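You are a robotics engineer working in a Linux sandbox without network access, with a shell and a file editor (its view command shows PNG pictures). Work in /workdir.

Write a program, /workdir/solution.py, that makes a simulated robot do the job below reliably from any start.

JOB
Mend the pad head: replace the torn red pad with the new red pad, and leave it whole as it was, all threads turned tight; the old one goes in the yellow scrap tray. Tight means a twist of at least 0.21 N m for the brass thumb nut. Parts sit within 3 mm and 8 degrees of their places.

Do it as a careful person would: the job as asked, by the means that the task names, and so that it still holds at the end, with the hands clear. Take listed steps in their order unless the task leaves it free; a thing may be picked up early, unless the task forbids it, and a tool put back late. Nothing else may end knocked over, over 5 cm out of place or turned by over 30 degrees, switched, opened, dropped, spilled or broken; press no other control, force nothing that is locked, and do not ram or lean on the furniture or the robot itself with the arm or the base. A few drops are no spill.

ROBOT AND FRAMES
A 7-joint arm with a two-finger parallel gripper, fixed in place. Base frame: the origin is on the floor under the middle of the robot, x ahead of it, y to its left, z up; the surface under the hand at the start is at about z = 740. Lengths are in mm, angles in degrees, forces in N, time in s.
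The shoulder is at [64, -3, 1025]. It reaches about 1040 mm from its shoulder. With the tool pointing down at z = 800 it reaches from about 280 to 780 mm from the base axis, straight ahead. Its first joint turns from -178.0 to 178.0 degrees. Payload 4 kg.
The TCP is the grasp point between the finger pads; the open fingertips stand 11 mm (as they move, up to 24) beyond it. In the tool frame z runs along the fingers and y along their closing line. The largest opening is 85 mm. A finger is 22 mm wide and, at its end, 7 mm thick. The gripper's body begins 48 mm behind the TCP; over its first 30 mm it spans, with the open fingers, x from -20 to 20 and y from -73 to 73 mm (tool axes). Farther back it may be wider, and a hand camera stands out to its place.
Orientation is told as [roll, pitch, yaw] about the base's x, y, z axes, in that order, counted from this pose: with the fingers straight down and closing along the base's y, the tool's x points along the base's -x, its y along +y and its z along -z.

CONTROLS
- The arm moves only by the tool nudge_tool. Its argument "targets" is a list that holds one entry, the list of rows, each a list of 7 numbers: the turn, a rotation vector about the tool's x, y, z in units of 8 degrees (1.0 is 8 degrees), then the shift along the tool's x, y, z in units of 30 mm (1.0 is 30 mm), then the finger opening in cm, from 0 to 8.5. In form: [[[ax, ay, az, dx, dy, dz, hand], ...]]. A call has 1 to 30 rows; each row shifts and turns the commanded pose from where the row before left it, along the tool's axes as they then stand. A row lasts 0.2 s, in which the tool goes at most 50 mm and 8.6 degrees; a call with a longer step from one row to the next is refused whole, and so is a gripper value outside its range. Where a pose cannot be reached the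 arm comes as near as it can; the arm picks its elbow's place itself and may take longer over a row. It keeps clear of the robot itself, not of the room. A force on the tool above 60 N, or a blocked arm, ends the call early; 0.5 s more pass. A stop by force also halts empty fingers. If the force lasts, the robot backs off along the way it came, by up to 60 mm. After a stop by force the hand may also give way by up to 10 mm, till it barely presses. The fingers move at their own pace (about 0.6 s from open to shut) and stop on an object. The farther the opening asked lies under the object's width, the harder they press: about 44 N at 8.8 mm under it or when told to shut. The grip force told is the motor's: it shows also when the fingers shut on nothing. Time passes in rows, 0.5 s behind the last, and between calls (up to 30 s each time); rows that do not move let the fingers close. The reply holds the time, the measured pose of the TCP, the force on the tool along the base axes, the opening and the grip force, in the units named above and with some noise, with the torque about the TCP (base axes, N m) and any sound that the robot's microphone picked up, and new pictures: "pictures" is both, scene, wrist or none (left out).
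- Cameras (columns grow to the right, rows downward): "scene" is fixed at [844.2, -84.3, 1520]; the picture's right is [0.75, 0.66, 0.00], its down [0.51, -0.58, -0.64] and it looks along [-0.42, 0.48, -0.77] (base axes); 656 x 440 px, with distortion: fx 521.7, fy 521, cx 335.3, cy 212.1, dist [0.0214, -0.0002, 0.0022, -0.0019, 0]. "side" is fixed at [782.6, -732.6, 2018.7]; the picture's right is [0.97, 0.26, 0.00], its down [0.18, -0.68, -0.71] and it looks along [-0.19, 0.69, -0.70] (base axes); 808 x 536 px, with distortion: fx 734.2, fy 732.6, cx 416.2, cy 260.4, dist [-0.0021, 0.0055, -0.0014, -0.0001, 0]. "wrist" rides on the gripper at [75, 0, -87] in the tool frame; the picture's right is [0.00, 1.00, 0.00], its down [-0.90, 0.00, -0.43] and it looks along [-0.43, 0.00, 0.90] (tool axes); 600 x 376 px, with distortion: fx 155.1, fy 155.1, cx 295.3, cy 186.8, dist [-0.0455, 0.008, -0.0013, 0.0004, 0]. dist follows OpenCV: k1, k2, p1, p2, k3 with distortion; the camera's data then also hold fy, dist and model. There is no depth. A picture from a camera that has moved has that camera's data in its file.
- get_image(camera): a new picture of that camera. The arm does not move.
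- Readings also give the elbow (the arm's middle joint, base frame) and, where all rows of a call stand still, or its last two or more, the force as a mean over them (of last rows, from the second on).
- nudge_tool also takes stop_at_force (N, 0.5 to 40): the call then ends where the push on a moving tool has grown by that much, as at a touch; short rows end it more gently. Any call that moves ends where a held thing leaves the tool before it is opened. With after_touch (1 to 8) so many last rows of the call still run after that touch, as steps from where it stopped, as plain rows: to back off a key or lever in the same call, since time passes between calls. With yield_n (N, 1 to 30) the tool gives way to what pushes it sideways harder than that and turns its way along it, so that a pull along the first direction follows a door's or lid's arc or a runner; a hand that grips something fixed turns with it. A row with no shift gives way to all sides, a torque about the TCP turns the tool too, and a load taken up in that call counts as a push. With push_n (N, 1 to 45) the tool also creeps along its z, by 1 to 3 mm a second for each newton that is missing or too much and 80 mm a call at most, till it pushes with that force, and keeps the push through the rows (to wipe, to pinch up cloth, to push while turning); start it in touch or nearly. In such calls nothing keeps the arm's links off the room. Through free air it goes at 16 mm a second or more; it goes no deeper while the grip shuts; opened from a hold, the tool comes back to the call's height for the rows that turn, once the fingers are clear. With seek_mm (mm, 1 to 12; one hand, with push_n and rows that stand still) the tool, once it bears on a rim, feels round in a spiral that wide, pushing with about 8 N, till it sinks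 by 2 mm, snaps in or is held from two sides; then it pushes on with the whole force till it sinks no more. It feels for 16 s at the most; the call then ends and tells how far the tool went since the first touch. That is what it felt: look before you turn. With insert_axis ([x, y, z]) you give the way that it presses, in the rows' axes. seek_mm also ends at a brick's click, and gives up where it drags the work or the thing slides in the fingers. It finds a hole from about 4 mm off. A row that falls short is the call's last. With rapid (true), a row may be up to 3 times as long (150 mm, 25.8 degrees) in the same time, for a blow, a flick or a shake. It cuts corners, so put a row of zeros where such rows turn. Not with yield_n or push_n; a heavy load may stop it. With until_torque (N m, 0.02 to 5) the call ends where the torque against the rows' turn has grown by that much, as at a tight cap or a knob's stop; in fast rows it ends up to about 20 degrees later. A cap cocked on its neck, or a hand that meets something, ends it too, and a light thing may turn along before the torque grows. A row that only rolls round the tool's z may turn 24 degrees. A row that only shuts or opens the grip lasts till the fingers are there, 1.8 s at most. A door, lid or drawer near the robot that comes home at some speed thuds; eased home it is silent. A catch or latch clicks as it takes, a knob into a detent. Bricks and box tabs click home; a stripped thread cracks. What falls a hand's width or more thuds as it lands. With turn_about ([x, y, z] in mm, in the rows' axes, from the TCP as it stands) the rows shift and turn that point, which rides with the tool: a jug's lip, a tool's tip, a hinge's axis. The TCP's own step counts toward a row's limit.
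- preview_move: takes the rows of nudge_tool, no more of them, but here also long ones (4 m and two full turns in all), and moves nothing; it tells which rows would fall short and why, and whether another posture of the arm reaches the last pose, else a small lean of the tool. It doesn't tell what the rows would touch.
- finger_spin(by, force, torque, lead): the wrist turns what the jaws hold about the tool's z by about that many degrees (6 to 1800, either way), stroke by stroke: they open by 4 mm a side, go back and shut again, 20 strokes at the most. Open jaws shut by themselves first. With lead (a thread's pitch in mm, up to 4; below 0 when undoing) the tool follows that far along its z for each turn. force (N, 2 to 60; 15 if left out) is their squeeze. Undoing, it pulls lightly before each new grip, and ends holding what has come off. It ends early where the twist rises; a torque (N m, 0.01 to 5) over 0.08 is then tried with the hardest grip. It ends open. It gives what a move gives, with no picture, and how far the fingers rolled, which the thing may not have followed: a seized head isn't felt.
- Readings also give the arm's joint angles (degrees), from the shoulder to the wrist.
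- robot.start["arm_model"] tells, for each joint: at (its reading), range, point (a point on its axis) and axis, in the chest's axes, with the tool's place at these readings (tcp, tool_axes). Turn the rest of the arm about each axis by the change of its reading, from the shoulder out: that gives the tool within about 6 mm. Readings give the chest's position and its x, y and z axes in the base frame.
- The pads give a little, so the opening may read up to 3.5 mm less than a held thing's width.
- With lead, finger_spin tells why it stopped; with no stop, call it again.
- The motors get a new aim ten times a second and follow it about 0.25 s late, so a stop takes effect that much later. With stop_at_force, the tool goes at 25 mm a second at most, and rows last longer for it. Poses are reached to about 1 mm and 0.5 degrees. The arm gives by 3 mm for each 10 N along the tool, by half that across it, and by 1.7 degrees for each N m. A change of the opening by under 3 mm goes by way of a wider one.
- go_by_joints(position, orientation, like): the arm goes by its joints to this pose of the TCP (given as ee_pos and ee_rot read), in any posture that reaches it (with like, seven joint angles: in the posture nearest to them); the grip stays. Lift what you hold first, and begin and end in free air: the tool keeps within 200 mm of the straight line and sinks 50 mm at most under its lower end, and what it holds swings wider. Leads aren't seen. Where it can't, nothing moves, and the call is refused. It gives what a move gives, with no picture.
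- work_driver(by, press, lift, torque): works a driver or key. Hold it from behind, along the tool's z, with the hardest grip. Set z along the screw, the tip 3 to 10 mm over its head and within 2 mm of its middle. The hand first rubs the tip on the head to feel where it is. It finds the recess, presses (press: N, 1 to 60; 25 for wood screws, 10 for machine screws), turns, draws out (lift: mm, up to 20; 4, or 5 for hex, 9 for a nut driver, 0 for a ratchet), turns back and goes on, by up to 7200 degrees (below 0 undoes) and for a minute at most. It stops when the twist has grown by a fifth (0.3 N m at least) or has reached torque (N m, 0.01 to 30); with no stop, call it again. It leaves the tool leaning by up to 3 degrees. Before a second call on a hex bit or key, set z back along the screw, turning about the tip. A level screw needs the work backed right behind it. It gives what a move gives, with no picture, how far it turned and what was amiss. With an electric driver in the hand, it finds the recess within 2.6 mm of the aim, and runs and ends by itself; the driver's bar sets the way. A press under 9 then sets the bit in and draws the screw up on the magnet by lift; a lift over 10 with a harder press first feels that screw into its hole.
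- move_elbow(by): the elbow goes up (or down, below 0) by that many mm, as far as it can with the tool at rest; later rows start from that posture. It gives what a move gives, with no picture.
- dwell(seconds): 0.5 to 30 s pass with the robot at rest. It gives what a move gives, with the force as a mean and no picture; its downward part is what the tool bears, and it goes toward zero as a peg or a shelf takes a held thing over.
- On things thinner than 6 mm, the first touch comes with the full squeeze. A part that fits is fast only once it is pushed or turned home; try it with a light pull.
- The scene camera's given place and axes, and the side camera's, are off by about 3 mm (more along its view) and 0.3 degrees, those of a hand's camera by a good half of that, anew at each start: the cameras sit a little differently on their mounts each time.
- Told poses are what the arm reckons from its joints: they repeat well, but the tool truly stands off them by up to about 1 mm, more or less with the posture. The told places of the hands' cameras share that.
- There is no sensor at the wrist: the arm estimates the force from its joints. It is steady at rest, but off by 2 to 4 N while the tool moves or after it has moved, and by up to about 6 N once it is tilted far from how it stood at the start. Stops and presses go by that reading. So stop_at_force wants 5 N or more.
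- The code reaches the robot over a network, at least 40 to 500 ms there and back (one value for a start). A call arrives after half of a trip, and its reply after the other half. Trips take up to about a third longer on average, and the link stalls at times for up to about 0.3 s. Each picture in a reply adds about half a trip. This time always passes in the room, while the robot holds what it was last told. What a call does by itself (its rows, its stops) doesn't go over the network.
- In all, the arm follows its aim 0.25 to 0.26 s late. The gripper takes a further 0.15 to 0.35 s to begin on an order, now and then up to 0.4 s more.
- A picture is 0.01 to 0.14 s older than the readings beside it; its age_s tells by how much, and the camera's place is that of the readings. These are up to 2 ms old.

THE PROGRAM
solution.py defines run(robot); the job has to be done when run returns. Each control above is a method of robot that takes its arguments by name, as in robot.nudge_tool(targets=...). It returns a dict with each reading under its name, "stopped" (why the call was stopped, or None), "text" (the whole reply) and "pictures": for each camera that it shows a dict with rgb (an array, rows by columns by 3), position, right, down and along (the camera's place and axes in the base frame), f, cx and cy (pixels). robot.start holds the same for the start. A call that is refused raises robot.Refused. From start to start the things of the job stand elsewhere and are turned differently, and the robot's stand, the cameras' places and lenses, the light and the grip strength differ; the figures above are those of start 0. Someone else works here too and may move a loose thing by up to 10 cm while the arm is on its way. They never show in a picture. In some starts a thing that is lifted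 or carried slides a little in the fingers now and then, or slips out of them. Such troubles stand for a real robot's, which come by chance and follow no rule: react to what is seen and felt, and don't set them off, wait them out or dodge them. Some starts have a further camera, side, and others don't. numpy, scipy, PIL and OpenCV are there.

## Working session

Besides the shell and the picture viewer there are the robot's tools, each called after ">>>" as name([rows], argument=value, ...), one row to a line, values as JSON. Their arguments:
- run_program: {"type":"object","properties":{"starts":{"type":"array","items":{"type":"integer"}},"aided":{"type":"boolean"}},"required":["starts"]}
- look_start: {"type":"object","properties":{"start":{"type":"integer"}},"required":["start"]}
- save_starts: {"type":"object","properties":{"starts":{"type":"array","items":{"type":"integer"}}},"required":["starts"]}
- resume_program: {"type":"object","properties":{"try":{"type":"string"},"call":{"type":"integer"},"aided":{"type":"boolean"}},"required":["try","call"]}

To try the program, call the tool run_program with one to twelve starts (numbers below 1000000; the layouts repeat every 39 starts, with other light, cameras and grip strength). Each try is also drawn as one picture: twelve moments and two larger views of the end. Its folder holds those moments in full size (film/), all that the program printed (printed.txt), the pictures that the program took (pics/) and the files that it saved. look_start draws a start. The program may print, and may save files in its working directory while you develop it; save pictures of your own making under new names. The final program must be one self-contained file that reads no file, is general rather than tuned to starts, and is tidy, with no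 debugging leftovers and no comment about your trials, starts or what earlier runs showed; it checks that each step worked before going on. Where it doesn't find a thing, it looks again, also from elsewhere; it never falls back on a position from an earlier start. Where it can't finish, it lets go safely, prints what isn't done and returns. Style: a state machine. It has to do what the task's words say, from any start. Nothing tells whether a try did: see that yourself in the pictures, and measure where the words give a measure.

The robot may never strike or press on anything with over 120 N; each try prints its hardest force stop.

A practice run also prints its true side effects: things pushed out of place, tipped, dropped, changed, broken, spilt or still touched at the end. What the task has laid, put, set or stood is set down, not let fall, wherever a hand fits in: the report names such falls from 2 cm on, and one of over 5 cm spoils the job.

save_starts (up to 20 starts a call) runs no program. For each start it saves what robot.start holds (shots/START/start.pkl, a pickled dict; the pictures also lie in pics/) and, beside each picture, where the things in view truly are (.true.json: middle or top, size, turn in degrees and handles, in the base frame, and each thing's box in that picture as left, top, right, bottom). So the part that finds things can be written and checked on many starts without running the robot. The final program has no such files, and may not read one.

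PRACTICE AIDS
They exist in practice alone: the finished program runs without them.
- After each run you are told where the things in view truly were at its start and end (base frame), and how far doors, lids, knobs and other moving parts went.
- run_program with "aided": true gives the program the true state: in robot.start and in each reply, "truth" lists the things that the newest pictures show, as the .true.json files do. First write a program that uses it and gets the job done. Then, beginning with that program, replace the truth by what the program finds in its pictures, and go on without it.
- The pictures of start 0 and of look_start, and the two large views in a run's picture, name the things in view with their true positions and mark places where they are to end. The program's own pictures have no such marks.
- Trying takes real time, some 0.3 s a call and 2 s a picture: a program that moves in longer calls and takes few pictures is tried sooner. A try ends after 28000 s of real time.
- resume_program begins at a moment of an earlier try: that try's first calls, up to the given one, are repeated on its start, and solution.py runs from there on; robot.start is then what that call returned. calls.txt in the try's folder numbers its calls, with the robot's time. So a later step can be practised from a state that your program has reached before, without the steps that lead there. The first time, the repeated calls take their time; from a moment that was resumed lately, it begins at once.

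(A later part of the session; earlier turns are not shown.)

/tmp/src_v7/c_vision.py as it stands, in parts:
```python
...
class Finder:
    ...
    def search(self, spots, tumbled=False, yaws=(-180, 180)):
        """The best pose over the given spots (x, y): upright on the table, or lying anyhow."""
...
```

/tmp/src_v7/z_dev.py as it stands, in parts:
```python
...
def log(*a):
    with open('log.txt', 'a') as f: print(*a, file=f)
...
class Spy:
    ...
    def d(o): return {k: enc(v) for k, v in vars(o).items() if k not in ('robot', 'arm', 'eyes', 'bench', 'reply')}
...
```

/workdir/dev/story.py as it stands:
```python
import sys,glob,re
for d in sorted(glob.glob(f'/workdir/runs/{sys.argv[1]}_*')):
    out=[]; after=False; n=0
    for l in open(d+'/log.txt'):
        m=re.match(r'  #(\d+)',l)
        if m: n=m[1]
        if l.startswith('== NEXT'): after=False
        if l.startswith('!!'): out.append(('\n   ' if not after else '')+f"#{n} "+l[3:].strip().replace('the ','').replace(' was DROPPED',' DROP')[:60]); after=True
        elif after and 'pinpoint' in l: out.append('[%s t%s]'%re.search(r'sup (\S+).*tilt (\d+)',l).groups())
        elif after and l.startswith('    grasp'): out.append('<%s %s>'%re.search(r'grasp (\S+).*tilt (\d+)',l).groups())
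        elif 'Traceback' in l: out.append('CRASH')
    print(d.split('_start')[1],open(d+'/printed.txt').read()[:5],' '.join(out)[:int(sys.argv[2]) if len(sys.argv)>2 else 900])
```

>>> run_program(starts=[129,130,131,132,133,134,135,136,137,138,151,152])

```text
start 129: the program ran to its end; ended at 939 s after 398 calls; force stops 0; side effects: none; picture: runs/024_start129/film.png
truly, at the start (base frame, mm): blue printing pad middle [433.0, 430.0, 783.0], turned -45.0 degrees; new red pad middle [276.0, 560.0, 761.0], turned -7.0 degrees; white printing pad middle [501.0, 362.0, 783.0], turned -45.0 degrees; clamp plate middle [467.0, 396.0, 777.0], turned -45.0 degrees; dust cover middle [467.0, 396.0, 796.0], turned -45.0 degrees; brass thumb nut middle [392.0, 470.0, 788.0], turned -45.0 degrees; brass thumb nut middle [541.0, 322.0, 788.0], turned -45.0 degrees; torn red pad middle [467.0, 396.0, 783.0], turned -45.0 degrees; yellow scrap tray top [609.0, 207.0, 744.0], turned -62.0 degrees; pad head middle [467.0, 396.0, 771.0], turned -45.0 degrees; leaflet middle [467.0, 624.0, 873.0], turned -46.0 degrees
truly, at the end (base frame, mm): blue printing pad middle [433.0, 429.0, 783.0], turned -45.0 degrees; new red pad middle [467.0, 396.0, 783.0], turned -45.0 degrees; white printing pad middle [500.0, 362.0, 783.0], turned -45.0 degrees; clamp plate middle [466.0, 396.0, 777.0], turned -45.0 degrees; dust cover middle [467.0, 396.0, 796.0], turned -45.0 degrees; brass thumb nut middle [392.0, 470.0, 788.0], turned -24.0 degrees; brass thumb nut middle [541.0, 321.0, 788.0], turned 20.0 degrees; torn red pad middle [607.0, 205.0, 765.0], turned -45.0 degrees; yellow scrap tray top [609.0, 207.0, 744.0], turned -62.0 degrees; pad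 head middle [467.0, 396.0, 771.0], turned -45.0 degrees; scrap tray middle [609.0, 207.0, 760.0], turned -62.0 degrees; leaflet middle [467.0, 624.0, 873.0], turned -46.0 degrees
Done: the new pad is in, both nuts are tight, the cover is on, the torn pad is in the tray.

start 130: the program ran to its end; ended at 902 s after 397 calls; force stops 0; side effects: none; picture: runs/024_start130/film.png
truly, at the start (base frame, mm): blue printing pad middle [468.0, 395.0, 783.0], turned -45.0 degrees; new red pad middle [330.0, 490.0, 761.0], turned -11.0 degrees; white printing pad middle [536.0, 327.0, 783.0], turned -45.0 degrees; clamp plate middle [502.0, 361.0, 777.0], turned -45.0 degrees; dust cover middle [502.0, 361.0, 796.0], turned -45.0 degrees; brass thumb nut middle [428.0, 435.0, 788.0], turned -45.0 degrees; brass thumb nut middle [576.0, 286.0, 788.0], turned -45.0 degrees; torn red pad middle [502.0, 361.0, 783.0], turned -45.0 degrees; yellow scrap tray top [757.0, 272.0, 744.0], turned -29.0 degrees
truly, at the end (base frame, mm): blue printing pad middle [468.0, 394.0, 783.0], turned -45.0 degrees; new red pad middle [502.0, 360.0, 783.0], turned -45.0 degrees; white printing pad middle [536.0, 326.0, 783.0], turned -45.0 degrees; clamp plate middle [502.0, 361.0, 777.0], turned -45.0 degrees; dust cover middle [502.0, 360.0, 796.0], turned -45.0 degrees; brass thumb nut middle [428.0, 435.0, 788.0], turned -22.0 degrees; brass thumb nut middle [576.0, 286.0, 788.0], turned 35.0 degrees; torn red pad middle [757.0, 268.0, 765.0], turned -91.0 degrees; yellow scrap tray top [758.0, 272.0, 744.0], turned -29.0 degrees; pad head middle [502.0, 360.0, 771.0], turned -45.0 degrees; leaflet middle [551.0, 585.0, 873.0], turned -31.0 degrees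; scrap tray middle [758.0, 272.0, 760.0], turned -29.0 degrees
Done: the new pad is in, both nuts are tight, the cover is on, the torn pad is in the tray.

start 131: the program ran to its end; ended at 1159 s after 531 calls; force stops 0; side effects: none; picture: runs/024_start131/film.png
truly, at the start (base frame, mm): blue printing pad middle [327.0, 536.0, 783.0], turned -45.0 degrees; new red pad middle [354.0, 670.0, 761.0], turned -91.0 degrees; white printing pad middle [395.0, 468.0, 783.0], turned -45.0 degrees; clamp plate middle [361.0, 502.0, 777.0], turned -45.0 degrees; dust cover middle [361.0, 502.0, 796.0], turned -45.0 degrees; brass thumb nut middle [286.0, 576.0, 788.0], turned -45.0 degrees; brass thumb nut middle [435.0, 428.0, 788.0], turned -45.0 degrees; torn red pad middle [361.0, 502.0, 783.0], turned -45.0 degrees; yellow scrap tray top [622.0, 362.0, 744.0], turned -60.0 degrees; pad head middle [361.0, 502.0, 771.0], turned -45.0 degrees
truly, at the end (base frame, mm): blue printing pad middle [326.0, 536.0, 783.0], turned -45.0 degrees; new red pad middle [360.0, 502.0, 783.0], turned -135.0 degrees; white printing pad middle [394.0, 468.0, 783.0], turned -45.0 degrees; clamp plate middle [361.0, 503.0, 777.0], turned -45.0 degrees; dust cover middle [361.0, 502.0, 796.0], turned -45.0 degrees; brass thumb nut middle [286.0, 576.0, 788.0], turned -38.0 degrees; brass thumb nut middle [435.0, 428.0, 788.0], turned 22.0 degrees; torn red pad middle [624.0, 367.0, 765.0], turned -45.0 degrees; yellow scrap tray top [622.0, 362.0, 744.0], turned -60.0 degrees; pad head middle [360.0, 502.0, 771.0], turned -45.0 degrees; scrap tray middle [622.0, 362.0, 760.0], turned -60.0 degrees
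Done: the new pad is in, both nuts are tight, the cover is on, the torn pad is in the tray.
PARK#137

start 132: the program ran to its end; ended at 931 s after 402 calls; force stops 0; side effects: none; picture: runs/024_start132/film.png
truly, at the start (base frame, mm): blue printing pad middle [433.0, 501.0, 783.0], turned -45.0 degrees; new red pad middle [203.0, 563.0, 761.0], turned 56.0 degrees; white printing pad middle [500.0, 433.0, 783.0], turned -45.0 degrees; clamp plate middle [467.0, 467.0, 777.0], turned -45.0 degrees; dust cover middle [467.0, 467.0, 796.0], turned -45.0 degrees; brass thumb nut middle [392.0, 541.0, 788.0], turned -45.0 degrees; brass thumb nut middle [541.0, 393.0, 788.0], turned -45.0 degrees; torn red pad middle [467.0, 467.0, 783.0], turned -45.0 degrees; yellow scrap tray top [604.0, 206.0, 744.0], turned -45.0 degrees; scrap tray middle [604.0, 206.0, 760.0], turned -45.0 degrees
truly, at the end (base frame, mm): blue printing pad middle [432.0, 501.0, 783.0], turned -45.0 degrees; new red pad middle [466.0, 467.0, 783.0], turned 45.0 degrees; white printing pad middle [500.0, 433.0, 783.0], turned -45.0 degrees; clamp plate middle [467.0, 468.0, 777.0], turned -45.0 degrees; dust cover middle [467.0, 467.0, 796.0], turned -45.0 degrees; brass thumb nut middle [392.0, 541.0, 788.0], turned -13.0 degrees; brass thumb nut middle [541.0, 393.0, 788.0], turned 25.0 degrees; torn red pad middle [606.0, 204.0, 765.0], turned -45.0 degrees; yellow scrap tray top [604.0, 206.0, 744.0], turned -45.0 degrees; pad head middle [466.0, 467.0, 771.0], turned -45.0 degrees; scrap tray middle [604.0, 206.0, 760.0], turned -45.0 degrees; leaflet middle [624.0, 643.0, 873.0], turned -36.0 degrees
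Done: the new pad is in, both nuts are tight, the cover is on, the torn pad is in the tray.

start 133: the program ran to its end; ended at 1276 s after 508 calls; force stops 0; side effects: none; picture: runs/024_start133/film.png
truly, at the start (base frame, mm): blue printing pad middle [468.0, 465.0, 783.0], turned -45.0 degrees; new red pad middle [313.0, 519.0, 761.0], turned -166.0 degrees; white printing pad middle [536.0, 398.0, 783.0], turned -45.0 degrees; clamp plate middle [502.0, 432.0, 777.0], turned -45.0 degrees; dust cover middle [502.0, 432.0, 796.0], turned -45.0 degrees; brass thumb nut middle [428.0, 506.0, 788.0], turned -45.0 degrees; brass thumb nut middle [576.0, 357.0, 788.0], turned -45.0 degrees; torn red pad middle [502.0, 432.0, 783.0], turned -45.0 degrees; yellow scrap tray top [702.0, 196.0, 744.0], turned -67.0 degrees; pad head middle [502.0, 432.0, 771.0], turned -45.0 degrees
truly, at the end (base frame, mm): blue printing pad middle [468.0, 465.0, 783.0], turned -45.0 degrees; new red pad middle [502.0, 431.0, 783.0], turned 135.0 degrees; white printing pad middle [535.0, 398.0, 783.0], turned -45.0 degrees; clamp plate middle [502.0, 432.0, 777.0], turned -45.0 degrees; dust cover middle [502.0, 431.0, 796.0], turned -45.0 degrees; brass thumb nut middle [427.0, 506.0, 788.0], turned -22.0 degrees; brass thumb nut middle [576.0, 357.0, 788.0], turned 22.0 degrees; torn red pad middle [703.0, 198.0, 765.0], turned -46.0 degrees; yellow scrap tray top [702.0, 196.0, 744.0], turned -67.0 degrees; pad head middle [502.0, 431.0, 771.0], turned -45.0 degrees; leaflet middle [531.0, 654.0, 873.0], turned -47.0 degrees; scrap tray middle [702.0, 196.0, 760.0], turned -67.0 degrees
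Done: the new pad is in, both nuts are tight, the cover is on, the torn pad is in the tray.
PARK#203 LIFT#222 FIT#246 FIT#462

start 134: the program ran to its end; ended at 1136 s after 446 calls; force stops 0; side effects: none; picture: runs/024_start134/film.png
truly, at the start (base frame, mm): blue printing pad middle [468.0, 465.0, 783.0], turned -45.0 degrees; new red pad middle [355.0, 572.0, 761.0], turned -21.0 degrees; white printing pad middle [536.0, 398.0, 783.0], turned -45.0 degrees; clamp plate middle [502.0, 432.0, 777.0], turned -45.0 degrees; dust cover middle [502.0, 432.0, 796.0], turned -45.0 degrees; brass thumb nut middle [428.0, 506.0, 788.0], turned -45.0 degrees; brass thumb nut middle [576.0, 357.0, 788.0], turned -45.0 degrees; torn red pad middle [502.0, 432.0, 783.0], turned -45.0 degrees; yellow scrap tray top [681.0, 244.0, 744.0], turned -60.0 degrees
truly, at the end (base frame, mm): blue printing pad middle [468.0, 466.0, 783.0], turned -45.0 degrees; new red pad middle [502.0, 431.0, 783.0], turned 135.0 degrees; white printing pad middle [536.0, 398.0, 783.0], turned -45.0 degrees; clamp plate middle [503.0, 432.0, 777.0], turned -45.0 degrees; dust cover middle [502.0, 432.0, 796.0], turned -45.0 degrees; brass thumb nut middle [428.0, 506.0, 788.0], turned -9.0 degrees; brass thumb nut middle [576.0, 358.0, 788.0], turned 20.0 degrees; torn red pad middle [684.0, 242.0, 765.0], turned -50.0 degrees; yellow scrap tray top [681.0, 244.0, 744.0], turned -60.0 degrees; pad head middle [502.0, 432.0, 771.0], turned -45.0 degrees; scrap tray middle [681.0, 244.0, 760.0], turned -60.0 degrees
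Done: the new pad is in, both nuts are tight, the cover is on, the torn pad is in the tray.

start 135: the program ran to its end; ended at 1083 s after 458 calls; force stops 0; side effects: none; picture: runs/024_start135/film.png
truly, at the start (base frame, mm): blue printing pad middle [397.0, 536.0, 783.0], turned -45.0 degrees; new red pad middle [303.0, 465.0, 761.0], turned -151.0 degrees; white printing pad middle [465.0, 468.0, 783.0], turned -45.0 degrees; clamp plate middle [431.0, 502.0, 777.0], turned -45.0 degrees; dust cover middle [431.0, 502.0, 796.0], turned -45.0 degrees; brass thumb nut middle [357.0, 576.0, 788.0], turned -45.0 degrees; brass thumb nut middle [506.0, 428.0, 788.0], turned -45.0 degrees; torn red pad middle [431.0, 502.0, 783.0], turned -45.0 degrees; yellow scrap tray top [616.0, 273.0, 744.0], turned -35.0 degrees; pad head middle [431.0, 502.0, 771.0], turned -45.0 degrees
truly, at the end (base frame, mm): blue printing pad middle [397.0, 536.0, 783.0], turned -45.0 degrees; new red pad middle [431.0, 502.0, 783.0], turned -135.0 degrees; white printing pad middle [465.0, 468.0, 783.0], turned -45.0 degrees; clamp plate middle [431.0, 502.0, 777.0], turned -45.0 degrees; dust cover middle [431.0, 503.0, 796.0], turned -45.0 degrees; brass thumb nut middle [357.0, 577.0, 788.0], turned -23.0 degrees; brass thumb nut middle [505.0, 428.0, 788.0], turned 20.0 degrees; torn red pad middle [616.0, 276.0, 765.0], turned -90.0 degrees; yellow scrap tray top [616.0, 273.0, 744.0], turned -35.0 degrees; pad head middle [431.0, 502.0, 771.0], turned -45.0 degrees; scrap tray middle [616.0, 273.0, 760.0], turned -35.0 degrees; leaflet middle [653.0, 639.0, 873.0], turned -32.0 degrees
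Done: the new pad is in, both nuts are tight, the cover is on, the torn pad is in the tray.
PARK#48 SCRAP#192

start 136: the program ran to its end; ended at 1043 s after 461 calls; force stops 0; side effects: none; picture: runs/024_start136/film.png
truly, at the start (base frame, mm): blue printing pad middle [433.0, 359.0, 783.0], turned -45.0 degrees; new red pad middle [274.0, 365.0, 761.0], turned -63.0 degrees; white printing pad middle [501.0, 292.0, 783.0], turned -45.0 degrees; clamp plate middle [467.0, 325.0, 777.0], turned -45.0 degrees; dust cover middle [467.0, 325.0, 796.0], turned -45.0 degrees; brass thumb nut middle [392.0, 400.0, 788.0], turned -45.0 degrees; brass thumb nut middle [541.0, 251.0, 788.0], turned -45.0 degrees; torn red pad middle [467.0, 325.0, 783.0], turned -45.0 degrees; yellow scrap tray top [696.0, 190.0, 744.0], turned -38.0 degrees; scrap tray middle [696.0, 190.0, 760.0], turned -38.0 degrees; pad head middle [467.0, 325.0, 771.0], turned -45.0 degrees
truly, at the end (base frame, mm): blue printing pad middle [432.0, 360.0, 783.0], turned -45.0 degrees; new red pad middle [466.0, 325.0, 783.0], turned -45.0 degrees; white printing pad middle [500.0, 292.0, 783.0], turned -45.0 degrees; clamp plate middle [466.0, 325.0, 777.0], turned -45.0 degrees; dust cover middle [467.0, 325.0, 796.0], turned -45.0 degrees; brass thumb nut middle [392.0, 400.0, 788.0], turned 89.0 degrees; brass thumb nut middle [540.0, 251.0, 788.0], turned 38.0 degrees; torn red pad middle [695.0, 189.0, 765.0], turned -45.0 degrees; yellow scrap tray top [696.0, 190.0, 744.0], turned -38.0 degrees; pad head middle [466.0, 326.0, 771.0], turned -45.0 degrees; scrap tray middle [696.0, 190.0, 760.0], turned -38.0 degrees; leaflet middle [652.0, 488.0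, 873.0], turned -45.0 degrees
Done: the new pad is in, both nuts are tight, the cover is on, the torn pad is in the tray.
PARK#77 LIFT#151 PICK#347

start 137: the program ran to its end; ended at 1020 s after 422 calls; force stops 0; side effects: none; picture: runs/024_start137/film.png
truly, at the start (base frame, mm): blue printing pad middle [468.0, 536.0, 783.0], turned -45.0 degrees; new red pad middle [403.0, 693.0, 761.0], turned -100.0 degrees; white printing pad middle [536.0, 468.0, 783.0], turned -45.0 degrees; clamp plate middle [502.0, 502.0, 777.0], turned -45.0 degrees; dust cover middle [502.0, 502.0, 796.0], turned -45.0 degrees; brass thumb nut middle [428.0, 576.0, 788.0], turned -45.0 degrees; brass thumb nut middle [576.0, 428.0, 788.0], turned -45.0 degrees; torn red pad middle [502.0, 502.0, 783.0], turned -45.0 degrees; yellow scrap tray top [695.0, 267.0, 744.0], turned -56.0 degrees
truly, at the end (base frame, mm): blue printing pad middle [468.0, 536.0, 783.0], turned -45.0 degrees; new red pad middle [502.0, 503.0, 783.0], turned -45.0 degrees; white printing pad middle [536.0, 468.0, 783.0], turned -45.0 degrees; clamp plate middle [502.0, 502.0, 777.0], turned -45.0 degrees; dust cover middle [503.0, 502.0, 796.0], turned -45.0 degrees; brass thumb nut middle [428.0, 576.0, 788.0], turned -36.0 degrees; brass thumb nut middle [576.0, 428.0, 788.0], turned 24.0 degrees; torn red pad middle [693.0, 269.0, 765.0], turned -45.0 degrees; yellow scrap tray top [695.0, 267.0, 744.0], turned -56.0 degrees; pad head middle [502.0, 502.0, 771.0], turned -45.0 degrees; scrap tray middle [695.0, 267.0, 760.0], turned -56.0 degrees
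Done: the new pad is in, both nuts are tight, the cover is on, the torn pad is in the tray.

start 138: the program ran to its end; ended at 1105 s after 477 calls; force stops 0; side effects: none; picture: runs/024_start138/film.png
truly, at the start (base frame, mm): blue printing pad middle [503.0, 501.0, 783.0], turned -45.0 degrees; new red pad middle [516.0, 597.0, 761.0], turned 144.0 degrees; white printing pad middle [571.0, 433.0, 783.0], turned -45.0 degrees; clamp plate middle [537.0, 467.0, 777.0], turned -45.0 degrees; dust cover middle [537.0, 467.0, 796.0], turned -45.0 degrees; brass thumb nut middle [463.0, 541.0, 788.0], turned -45.0 degrees; brass thumb nut middle [612.0, 392.0, 788.0], turned -45.0 degrees; torn red pad middle [537.0, 467.0, 783.0], turned -45.0 degrees; yellow scrap tray top [732.0, 272.0, 744.0], turned -19.0 degrees; pad head middle [537.0, 467.0, 771.0], turned -45.0 degrees
truly, at the end (base frame, mm): blue printing pad middle [503.0, 500.0, 783.0], turned -45.0 degrees; new red pad middle [538.0, 467.0, 783.0], turned 135.0 degrees; white printing pad middle [571.0, 432.0, 783.0], turned -45.0 degrees; clamp plate middle [538.0, 466.0, 777.0], turned -45.0 degrees; dust cover middle [538.0, 467.0, 796.0], turned -45.0 degrees; brass thumb nut middle [463.0, 541.0, 788.0], turned 7.0 degrees; brass thumb nut middle [612.0, 392.0, 788.0], turned 10.0 degrees; torn red pad middle [732.0, 268.0, 765.0], turned -16.0 degrees; yellow scrap tray top [732.0, 272.0, 744.0], turned -19.0 degrees; pad head middle [537.0, 466.0, 771.0], turned -45.0 degrees; scrap tray middle [732.0, 272.0, 760.0], turned -19.0 degrees; leaflet middle [737.0, 621.0, 873.0], turned -49.0 degrees
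Done: the new pad is in, both nuts are tight, the cover is on, the torn pad is in the tray.
FIT#287

start 151: the program ran to its end; ended at 924 s after 397 calls; force stops 0; side effects: none; picture: runs/024_start151/film.png
truly, at the start (base frame, mm): blue printing pad middle [433.0, 359.0, 783.0], turned -45.0 degrees; new red pad middle [444.0, 212.0, 761.0], turned 105.0 degrees; white printing pad middle [501.0, 292.0, 783.0], turned -45.0 degrees; clamp plate middle [467.0, 325.0, 777.0], turned -45.0 degrees; dust cover middle [467.0, 325.0, 796.0], turned -45.0 degrees; brass thumb nut middle [392.0, 400.0, 788.0], turned -45.0 degrees; brass thumb nut middle [541.0, 251.0, 788.0], turned -45.0 degrees; torn red pad middle [467.0, 325.0, 783.0], turned -45.0 degrees; yellow scrap tray top [600.0, 71.0, 744.0], turned -64.0 degrees; pad head middle [467.0, 325.0, 771.0], turned -45.0 degrees
truly, at the end (base frame, mm): blue printing pad middle [433.0, 360.0, 783.0], turned -45.0 degrees; new red pad middle [467.0, 325.0, 783.0], turned 135.0 degrees; white printing pad middle [501.0, 292.0, 783.0], turned -45.0 degrees; clamp plate middle [467.0, 325.0, 777.0], turned -45.0 degrees; dust cover middle [467.0, 325.0, 796.0], turned -45.0 degrees; brass thumb nut middle [392.0, 400.0, 788.0], turned -54.0 degrees; brass thumb nut middle [541.0, 251.0, 788.0], turned 36.0 degrees; torn red pad middle [595.0, 70.0, 765.0], turned -60.0 degrees; yellow scrap tray top [600.0, 71.0, 744.0], turned -64.0 degrees; pad head middle [467.0, 326.0, 771.0], turned -45.0 degrees; scrap tray middle [600.0, 71.0, 760.0], turned -64.0 degrees; leaflet middle [625.0, 512.0, 873.0], turned -33.0 degrees
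Done: the new pad is in, both nuts are tight, the cover is on, the torn pad is in the tray.

start 152: the program ran to its end; ended at 976 s after 421 calls; force stops 0; side effects: none; picture: runs/024_start152/film.png
truly, at the start (base frame, mm): blue printing pad middle [503.0, 359.0, 783.0], turned -45.0 degrees; new red pad middle [346.0, 456.0, 761.0], turned -39.0 degrees; white printing pad middle [571.0, 292.0, 783.0], turned -45.0 degrees; clamp plate middle [537.0, 325.0, 777.0], turned -45.0 degrees; dust cover middle [537.0, 325.0, 796.0], turned -45.0 degrees; brass thumb nut middle [463.0, 400.0, 788.0], turned -45.0 degrees; brass thumb nut middle [612.0, 251.0, 788.0], turned -45.0 degrees; torn red pad middle [537.0, 325.0, 783.0], turned -45.0 degrees; yellow scrap tray top [725.0, 101.0, 744.0], turned -41.0 degrees; scrap tray middle [725.0, 101.0, 760.0], turned -41.0 degrees
truly, at the end (base frame, mm): blue printing pad middle [503.0, 360.0, 783.0], turned -45.0 degrees; new red pad middle [537.0, 326.0, 783.0], turned -45.0 degrees; white printing pad middle [571.0, 292.0, 783.0], turned -45.0 degrees; clamp plate middle [538.0, 326.0, 777.0], turned -45.0 degrees; dust cover middle [538.0, 326.0, 796.0], turned -45.0 degrees; brass thumb nut middle [463.0, 400.0, 788.0], turned 7.0 degrees; brass thumb nut middle [612.0, 252.0, 788.0], turned 41.0 degrees; torn red pad middle [730.0, 97.0, 765.0], turned -45.0 degrees; yellow scrap tray top [725.0, 101.0, 744.0], turned -41.0 degrees; pad head middle [537.0, 326.0, 771.0], turned -45.0 degrees; leaflet middle [543.0, 553.0, 873.0], turned -39.0 degrees; scrap tray middle [725.0, 101.0, 760.0], turned -41.0 degrees
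Done: the new pad is in, both nuts are tight, the cover is on, the torn pad is in the tray.
PICK#369
```

```bash
cd /workdir && python3 dev/story.py 024 900
```

```text
129 Done: 
130 Done: 
131 Done: 
   #137 PARK: clamp plate slipped out of fingers [1.32 t0] <w56 0>
132 Done: 
133 Done: 
   #203 PARK: new pad slipped out of fingers [1.41 t0] <w42 0> #222 LIFT: new pad slipped out of fingers [1.40 t0] <w42 0> #246 FIT: new pad slipped out of fingers [1.21 t6] <w33.5 0> <w42 0> 
   #462 FIT: dust cover slipped out of fingers [1.53 t0] <w56 0>
134 Done: 
135 Done: 
   #48 PARK: dust cover didn't come to rest as expected [1.50 t0] <w56 0> 
   #192 SCRAP: torn pad slipped out of fingers [1.16 t1] [1.22 t1] <w42 0>
136 Done: 
   #77 PARK: thumb nut slipped out of fingers [1.37 t0] <w30 0> 
   #151 LIFT: clamp plate slipped out of fingers [0.86 t1] <w56 0> 
   #347 PICK: thumb nut isn't where it was [1.39 t0] [1.38 t0] <w30 0>
137 Done: 
138 Done: 
   #287 FIT: thumb nut slipped out of fingers [1.37 t0] [1.41 t0] <w30 0>
151 Done: 
152 Done: 
   #369 PICK: dust cover isn't where it was [1.48 t0] [1.50 t0] <w56 0>
```

```bash
cd /workdir && awk '/== PICK dust cover/{c++} c==1{print} /== LOCATE/{if(c>=1)exit}' runs/024_start135/log.txt | grep -v "quality" | cut -c1-230 | head -40
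```

```text
== PICK dust cover call 29 t 61.9 cpu 13
    grasp w56 (12, 20) tilt 0 [ 0.   0.  31.8  0.   0.   0. ] open 74
  #30 nudge30  t73.7 p[431.1, 503.8, 847.7] r[0.0, -0.2, -44.9] F[-0.1, 0.6, 0.0] Tz0.07 w74.1 g0.1 j3 13.8 j7 88.4 e1276 
  #31 nudge1  t74.5 p[431.0, 503.8, 847.9] r[0.1, -0.2, -44.9] F[-0.01, 0.66, 0.11] Tz0.06 w74.1 g0.0 j3 13.8 j7 88.3 e1276 
  #32 nudge2  t75.5 p[431.7, 502.9, 841.4] r[0.0, -0.2, -44.9] F[0.0, 0.5, 1.2] Tz0.14 w74.1 g0.1 j3 13.6 j7 88.5 e1274 
  #33 nudge6 {'stop_at_force': 8.0} t77.4 p[432.0, 503.0, 814.1] r[0.0, 0.3, -44.9] F[0.2, 0.8, 0.8] Tz0.0 w74.1 g0.0 j3 12.8 j7 88.9 e1264 
  #34 nudge1  t78.2 p[432.1, 503.3, 814.8] r[0.1, 0.3, -44.9] F[-0.09, 0.84, 0.29] Tz0.04 w74.1 g0.1 j3 12.8 j7 88.9 e1264 
  #35 nudge2  t79.2 p[431.6, 502.9, 812.3] r[0.0, 0.3, -44.9] F[0.1, 0.7, 0.1] Tz0.15 w74.1 g0.0 j3 12.7 j7 88.9 e1263 
  #36 nudge2  t81.5 p[431.3, 503.0, 812.4] r[-0.1, -0.2, -45.3] F[0.21, 0.59, -0.48] Tz0.18 w56.1 g23.5 j3 13.1 j7 88.2 e1262 
== LIFT dust cover call 36 t 81.5 cpu 13
  #37 nudge6 {'stop_at_force': 13} t83.4 p[431.8, 503.1, 829.4] r[-0.1, -0.2, -45.4] F[0.0, 1.7, -2.1] Tz0.01 w56.1 g22.9 j3 13.0 j7 87.9 e1269 
  #38 nudge1 {'pictures': 'wrist'} t84.2 p[431.8, 503.1, 829.3] r[-0.1, -0.2, -45.3] F[0.07, 1.6, -1.8] Tz-0.02 w56.1 g23.8 j3 13.0 j7 87.9 e1269 
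    fit COVER n1 sup 0.85 step [-0.44  0.36  0.31 -0.27  0.14  0.06] -> [432.43 503.43 797.91 -44.93   0.14  -0.27]
== PARK dust cover call 38 t 84.2 cpu 13
  #39 nudge19  t89.1 p[197.6, 553.2, 820.3] r[-0.1, -0.2, -45.4] F[0.2, 0.6, -0.6] Tz0.1 w56.1 g23.6 j3 13.9 j7 67.5 e1305 
  #40 nudge1 {'pictures': 'wrist'} t89.9 p[197.7, 553.3, 820.7] r[-0.1, -0.2, -45.4] F[0.12, 0.47, -0.85] Tz0.13 w56.1 g23.6 j3 13.9 j7 67.5 e1305 
    fit COVER n1 sup 0.91 step [-0.38  0.33  0.32 -0.4   0.01  0.1 ] -> [198.36 553.56 789.32 -44.99   0.01  -0.4 ]
  #41 nudge1 {'pictures': 'wrist'} t90.9 p[197.7, 553.3, 820.5] r[-0.1, -0.2, -45.3] F[0.1, 0.47, -0.91] Tz0.19 w56.1 g23.7 j3 13.9 j7 67.5 e1305 
  #42 get_image {'camera': 'scene'}
  #43 get_image {'camera': 'side'}
  #44 nudge2  t92.6 p[198.1, 553.4, 794.7] r[-0.1, -0.2, -45.4] F[-0.8, 0.4, -2.2] Tz-0.06 w56.1 g23.3 j3 13.1 j7 67.7 e1293 
  #45 nudge4 {'stop_at_force': 8.0} t94.7 p[197.8, 553.3, 779.2] r[-0.1, -0.2, -45.4] F[-1.2, -0.4, 2.8] Tz0.25 w56.1 g29.8 j3 12.7 j7 67.7 e1286 
  #46 nudge14 {'stop_at_force': 6} t96.1 p[198.0, 553.1, 779.2] r[-0.1, -0.2, -45.4] F[-1.1, -0.1, 0.7] Tz0.1 w56.1 g29.7 j3 12.6 j7 67.6 e1286 stopped in row 4: the force on the tool changed by as much as was asked; the commanded
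  #47 nudge2  t97.6 p[197.9, 553.0, 779.2] r[-0.1, -0.2, -45.4] F[-0.79, 0.23, -0.22] Tz0.03 w70.4 g0.0 j3 12.6 j7 67.7 e1286 
  #48 nudge4  t99.0 p[197.8, 553.2, 814.4] r[-0.1, -0.2, -45.4] F[0.6, 0.7, -0.4] Tz-0.1 w70.4 g0.1 j3 12.7 j7 66.8 e1303 
!! PARK: the dust cover didn't come to rest as expected
== RECOVER dust cover call 48 t 99.0 cpu 14
  #49 nudge2  t100.4 p[197.8, 553.2, 814.4] r[-0.1, -0.2, -45.4] F[0.84, 0.56, -0.33] Tz-0.06 w85.3 g0.1 j3 12.7 j7 66.8 e1303 
  #50 nudge7 {'stop_at_force': 16} t102.5 p[197.9, 553.7, 844.9] r[-0.1, -0.2, -45.4] F[-0.3, 0.4, -0.5] Tz-0.06 w85.3 g0.1 j3 12.7 j7 66.1 e1315 
== LOCATE dust cover call 50 t 102.5 cpu 14
```

```bash
cd /workdir && awk '/== PICK new pad/{c++} c>=1{print} /== CHECK new pad/{exit}' runs/024_start133/log.txt | grep -E "^==|^!!|SLID|stopped|pinpoint|grasp" | cut -c1-210 | head -60; grep -c SLID runs/024_start*/log.txt
```

```text
== PICK new pad call 184 t 472.5 cpu 28
    grasp w42 (3.7, 12) tilt 0 [ 0.  0. 26. 90.  0.  0.] open 60
== LIFT new pad call 192 t 496.6 cpu 29
== FIT new pad call 194 t 499.7 cpu 29
    SLID new pad [ 0.95 -0.72 -2.    0.01  2.   -0.48]
== PARK new pad call 196 t 505.5 cpu 29
  #203 nudge4 {'stop_at_force': 8.0} t517.9 p[217.2, 503.7, 773.1] r[0.0, -2.0, -44.9] F[1.1, 0.7, -1.5] Tz0.11 w35.6 g0.0 j3 -54.3 j7 21.6 e1229 stopped in row 4: the held thing left the tool; the commanded po
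!! PARK: the new pad slipped out of the fingers
== RECOVER new pad call 203 t 517.9 cpu 30
== LOCATE new pad call 205 t 521.9 cpu 30
    pinpoint new pad sup 1.41 [218.93 502.11 740.3  -45.25   0.     0.  ] tilt 0 cpu 10.7
== PICK new pad call 213 t 539.9 cpu 41
    grasp w42 (3.7, 12) tilt 0 [ 0.  0. 26.  0.  0.  0.] open 60
== LIFT new pad call 221 t 563.9 cpu 41
  #222 nudge6 {'stop_at_force': 13} t567.0 p[218.1, 502.0, 782.8] r[-0.2, -0.2, -45.3] F[-0.8, 0.4, 0.4] Tz0.12 w35.6 g0.0 j3 -54.9 j7 22.5 e1237 stopped in row 6: the held thing left the tool; the commanded po
!! LIFT: the new pad slipped out of the fingers
== RECOVER new pad call 222 t 567.0 cpu 41
== LOCATE new pad call 224 t 570.9 cpu 41
    pinpoint new pad sup 1.40 [218.02 501.97 740.3  -45.16   0.     0.  ] tilt 0 cpu 9.5
== PICK new pad call 233 t 592.7 cpu 51
    grasp w42 (3.7, 12) tilt 0 [ 0.  0. 26.  0.  0.  0.] open 60
== LIFT new pad call 241 t 618.2 cpu 51
== FIT new pad call 243 t 621.3 cpu 51
  #246 nudge2  t629.8 p[501.7, 431.8, 805.5] r[0.2, 0.3, -45.1] F[-0.7, -0.5, -0.2] Tz0.19 w35.2 g0.1 j3 -56.7 j7 61.6 e1197 stopped in row 2: the held thing left the tool; the commanded pose is now the measure
!! FIT: the new pad slipped out of the fingers
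== RECOVER new pad call 246 t 629.8 cpu 51
== LOCATE new pad call 248 t 633.7 cpu 51
    pinpoint new pad sup 1.21 [499.63 429.84 763.49 -44.43  -0.57  -5.61] tilt 6 cpu 10.3
== PICK new pad call 256 t 652.9 cpu 62
    grasp w33.5 (12.5,) tilt 0 [  0.     0.    35.58 -15.     0.     0.  ] open 51.5
== LIFT new pad call 263 t 675.0 cpu 62
== PARK new pad call 265 t 677.9 cpu 62
  #273 nudge14 {'stop_at_force': 6} t692.0 p[218.8, 502.5, 775.8] r[0.2, 0.0, -45.4] F[0.2, 0.3, -0.2] Tz0.11 w32.9 g13.1 j3 -54.4 j7 21.9 e1234 stopped in row 7: the force on the tool changed by as much as was
== PICK new pad call 275 t 695.4 cpu 63
    grasp w42 (3.7, 12) tilt 0 [ 0.  0. 26.  0.  0.  0.] open 60
== LIFT new pad call 283 t 708.8 cpu 63
== FIT new pad call 285 t 711.9 cpu 63
== CHECK new pad call 298 t 734.6 cpu 64
runs/024_start129/log.txt:3
runs/024_start130/log.txt:3
runs/024_start131/log.txt:9
runs/024_start132/log.txt:4
runs/024_start133/log.txt:5
runs/024_start134/log.txt:7
runs/024_start135/log.txt:5
runs/024_start136/log.txt:4
runs/024_start137/log.txt:2
runs/024_start138/log.txt:5
runs/024_start151/log.txt:5
runs/024_start152/log.txt:4
```

View /workdir/runs/024_start133/film.png

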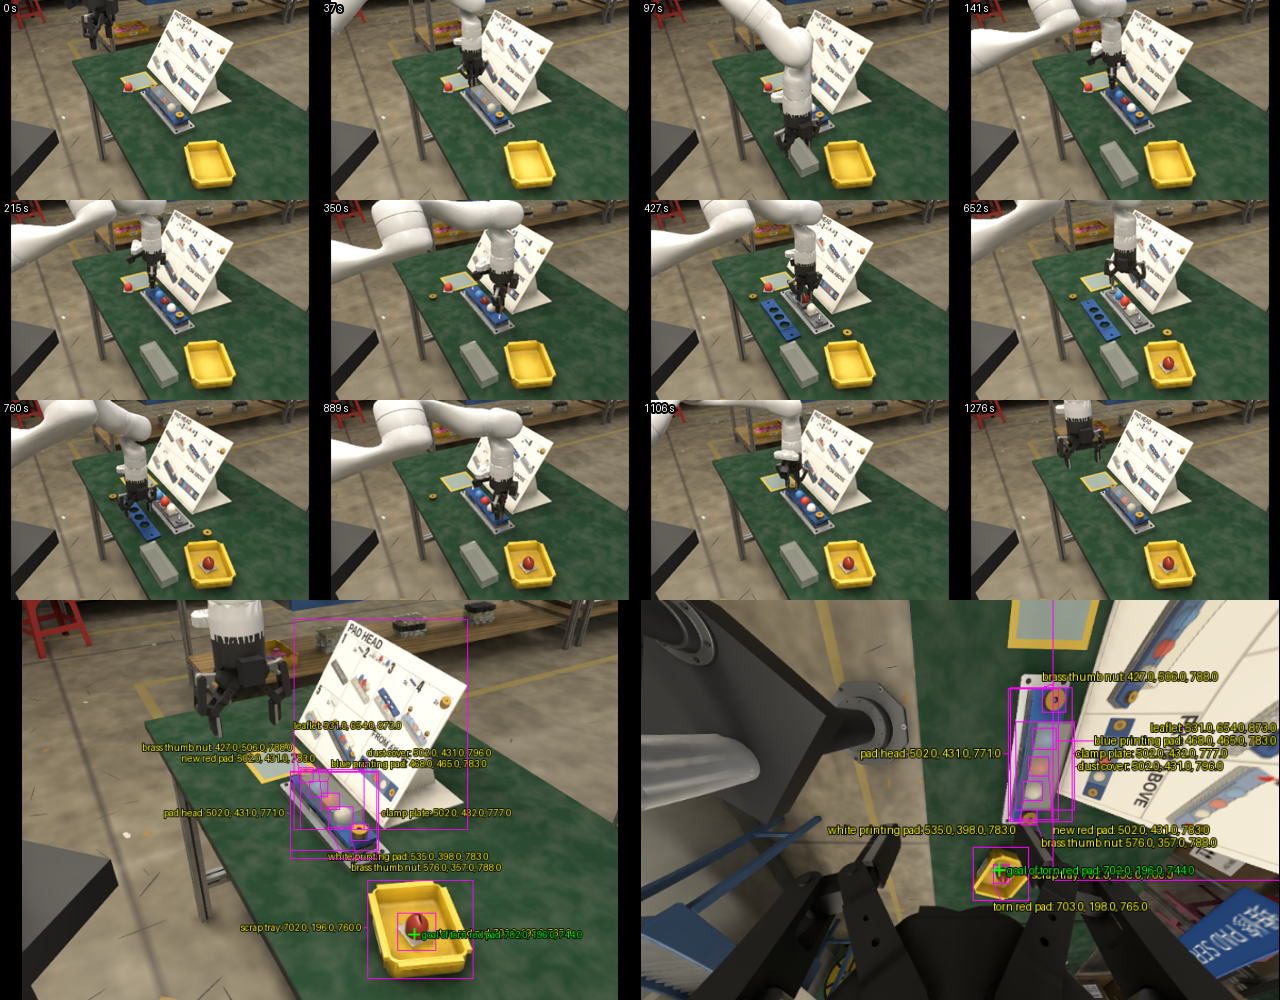

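```bash
cd /workdir && python3 - <<'E'
import glob,re
for f in sorted(glob.glob('runs/024_start*/log.txt')):
    st=None; out=[]; tq=[]
    for l in open(f):
        if l.startswith('=='): st=l.split()[1]; n=re.search(r'call (\d+)',l).group(1)
        if 'SLID' in l:
            v=[float(x) for x in re.search(r'\[(.*)\]',l).group(1).split()]
            out.append(f"{l.split()[2]}@{st[:1]}{n}:{max(map(abs,v[:3])):.1f}/{max(map(abs,v[3:])):.0f}")
        if ' finge' in l: tq.append(l.split(' e1')[-1][3:].strip()[:170])
    print(f[14:17],' '.join(out))
    if f.endswith('129/log.txt'): print(tq)
    print('     ',[re.findall(r'[\d.]+ N m',t) for t in tq])
E
```

```text
129 nut@L73:1.2/1 nut@L111:0.8/1 pad@S157:2.9/5
['fingers rolled: 187.0 | strokes: 3 | stopped: the twist at the wrist rose to the torque asked for', 'fingers rolled: 172.0 | strokes: 3 | stopped: the twist at the wrist rose to the torque asked for']
      [[], []]
130 nut@L112:0.8/1 plate@L130:0.9/0 pad@S158:1.1/3
      [[], []]
131 cover@L36:16.4/1 nut@L76:2.0/1 nut@L116:0.9/0 pad@L181:1.2/1 pad@L215:0.9/1 pad@F237:4.7/3 pad@F259:3.8/5 pad@F281:1.3/2 nut@L366:0.4/2
      [[], [], []]
132 nut@L76:1.1/1 nut@L115:1.1/1 pad@L159:1.3/2 pad@S161:2.9/7
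      [[], []]
133 nut@L74:1.9/1 nut@L114:1.6/0 plate@L132:0.9/1 pad@S160:4.8/8 pad@F194:2.0/2
      [[], [], [], [], [], []]
134 nut@P76:1.1/1 nut@P116:1.1/0 plate@L132:1.1/0 pad@L158:1.0/1 pad@S160:1.2/2 pad@F194:1.0/2 pad@F218:0.5/2
      [[], []]
135 nut@P105:1.1/1 nut@L142:1.0/1 plate@P162:0.6/1 pad@L186:1.3/1 pad@S219:5.9/5
      [[], [], []]
136 nut@L74:1.2/1 nut@L132:0.8/0 plate@L168:7.0/2 pad@L194:0.9/2
      [[], [], [], []]
137 nut@L75:1.0/1 pad@S161:2.2/0
      [[], []]
138 nut@L118:2.2/2 plate@L136:0.9/0 pad@S164:6.7/14 pad@P198:2.9/6 cover@L431:10.1/0
      [[], [], []]
151 nut@L75:1.4/1 nut@P77:0.6/3 nut@L115:1.4/1 plate@P135:0.8/0 pad@S161:3.8/5
      [[], []]
152 nut@L77:2.0/2 nut@P79:0.4/2 nut@L115:1.1/1 pad@L159:0.8/1
      [[], []]
```

```bash
cd /workdir && for f in runs/019_start*/log.txt; do awk '/== SCRAP/{c=1} /== NEXT|== RECOVER/{c=0} c{ if($0~/T torn/){t=$0}; if($0~/SLID/){print FILENAME, $0; print t} }' $f; done | cut -c1-170; grep -A14 "== SCRAP" runs/024_start138/log.txt | cut -c1-200; ls runs/024_start138/pics | sed -n 1,200p | tr '\n' ' ' | cut -c1-1500
```

```text
runs/019_start22/log.txt     SLID torn pad [ 0.48 -0.25 -1.69  0.24  3.6   1.37]
      T torn red pad [789.0, 219.0, 809.0] yaw 45.0 tilt 10 z [784.0, 834.0]
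runs/019_start26/log.txt     SLID torn pad [-0.85 -0.21 -5.    0.13 11.37 -2.54]
      T torn red pad [712.0, 441.0, 812.0] yaw -120.0 tilt 6 z [788.0, 837.0]
runs/019_start31/log.txt     SLID torn pad [  7.38   0.41   0.34   0.6  -27.02   0.24]
      T torn red pad [665.0, 272.0, 810.0] yaw -105.0 tilt 0 z [788.0, 831.0]
== SCRAP torn pad call 164 t 414.8 cpu 17
  #165 nudge1 {'pictures': 'wrist'} t415.8 p[536.1, 466.5, 814.0] r[0.0, 0.0, -45.0] F[-1.09, -1.79, 0.71] Tz-0.35 w33.9 g24.0 j3 -36.9 j7 75.5 e1200 
  #166 get_image {'camera': 'scene'}
  #167 get_image {'camera': 'side'}
    quality TRAY 0.95 [734.24 267.11 740.1  159.82   0.     0.  ]
    quality PAD 0.55 [518.66 597.05 740.1   44.27   0.     0.  ]
    quality COVER 0.72 [281.97 537.88 740.1  -44.97   0.     0.  ]
    quality PLATE 0.56 [459.32 389.04 740.1  -45.01   0.     0.  ]
    quality NUT 0.29 [594.3  283.27 740.1  -44.6    0.     0.  ]
    quality NUT 0.21 [551.71 239.95 740.1  -44.99   0.     0.  ]
  #168 nudge22  t421.6 p[730.5, 265.9, 825.2] r[5.1, -0.7, -60.0] F[-0.5, -0.6, 0.6] Tz0.02 w33.9 g23.6 j3 -35.5 j7 87.5 e1174 
  #169 nudge1 {'pictures': 'wrist'} t422.6 p[730.5, 266.0, 825.6] r[5.1, -0.7, -60.0] F[-0.39, -0.62, 0.51] Tz-0.04 w33.9 g23.9 j3 -35.5 j7 87.5 e1174 
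    quality TRAY 0.89 [734.24 267.11 740.1  159.82   0.     0.  ]
  #170 nudge1 {'pictures': 'wrist'} t423.5 p[730.4, 266.0, 825.4] r[5.1, -0.7, -60.0] F[-0.08, -0.44, 0.57] Tz-0.05 w33.9 g23.9 j3 -35.5 j7 87.5 e1174 
    fit PAD n1 sup 0.44 step [-1.83 -0.41 -5.28  1.34 13.84 -0.72] -> [732.64 269.09 784.04 -59.31  13.14   6.42]
000_scene.json 000_scene.png 000_side.json 000_side.png 000_wrist.json 000_wrist.png 001_wrist.json 001_wrist.png 002_scene.json 002_scene.png 003_side.json 003_side.png 006_wrist.json 006_wrist.png 008_wrist.json 008_wrist.png 012_wrist.json 012_wrist.png 014_wrist.json 014_wrist.png 023_wrist.json 023_wrist.png 026_wrist.json 026_wrist.png 030_wrist.json 030_wrist.png 032_wrist.json 032_wrist.png 035_wrist.json 035_wrist.png 038_wrist.json 038_wrist.png 049_wrist.json 049_wrist.png 053_wrist.json 053_wrist.png 054_wrist.json 054_wrist.png 055_scene.json 055_scene.png 056_side.json 056_side.png 102_wrist.json 102_wrist.png 106_wrist.json 106_wrist.png 107_wrist.json 107_wrist.png 108_scene.json 108_scene.png 109_side.json 109_side.png 150_wrist.json 150_wrist.png 153_wrist.json 153_wrist.png 154_wrist.json 154_wrist.png 155_scene.json 155_scene.png 156_side.json 156_side.png 170_wrist.json 170_wrist.png 172_wrist.json 172_wrist.png 173_wrist.json 173_wrist.png 174_scene.json 174_scene.png 175_side.json 175_side.png 182_wrist.json 182_wrist.png 183_scene.json 183_scene.png 184_side.json 184_side.png 186_wrist.json 186_wrist.png 188_wrist.json 188_wrist.png 197_wrist.json 197_wrist.png 198_wrist.json 198_wrist.png 199_scene.json 199_scene.png 200_side.json 200_side.png 202_wrist.json 202_wrist.png 203_wrist.json 203_wrist.png 211_wrist.json 211_wrist.png 214_wrist.json 214_wrist.png 216_wrist.json 216_wrist.png 218_wrist.json 218_wrist.png 220_wrist.json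 220_wrist.png 222_wris
```

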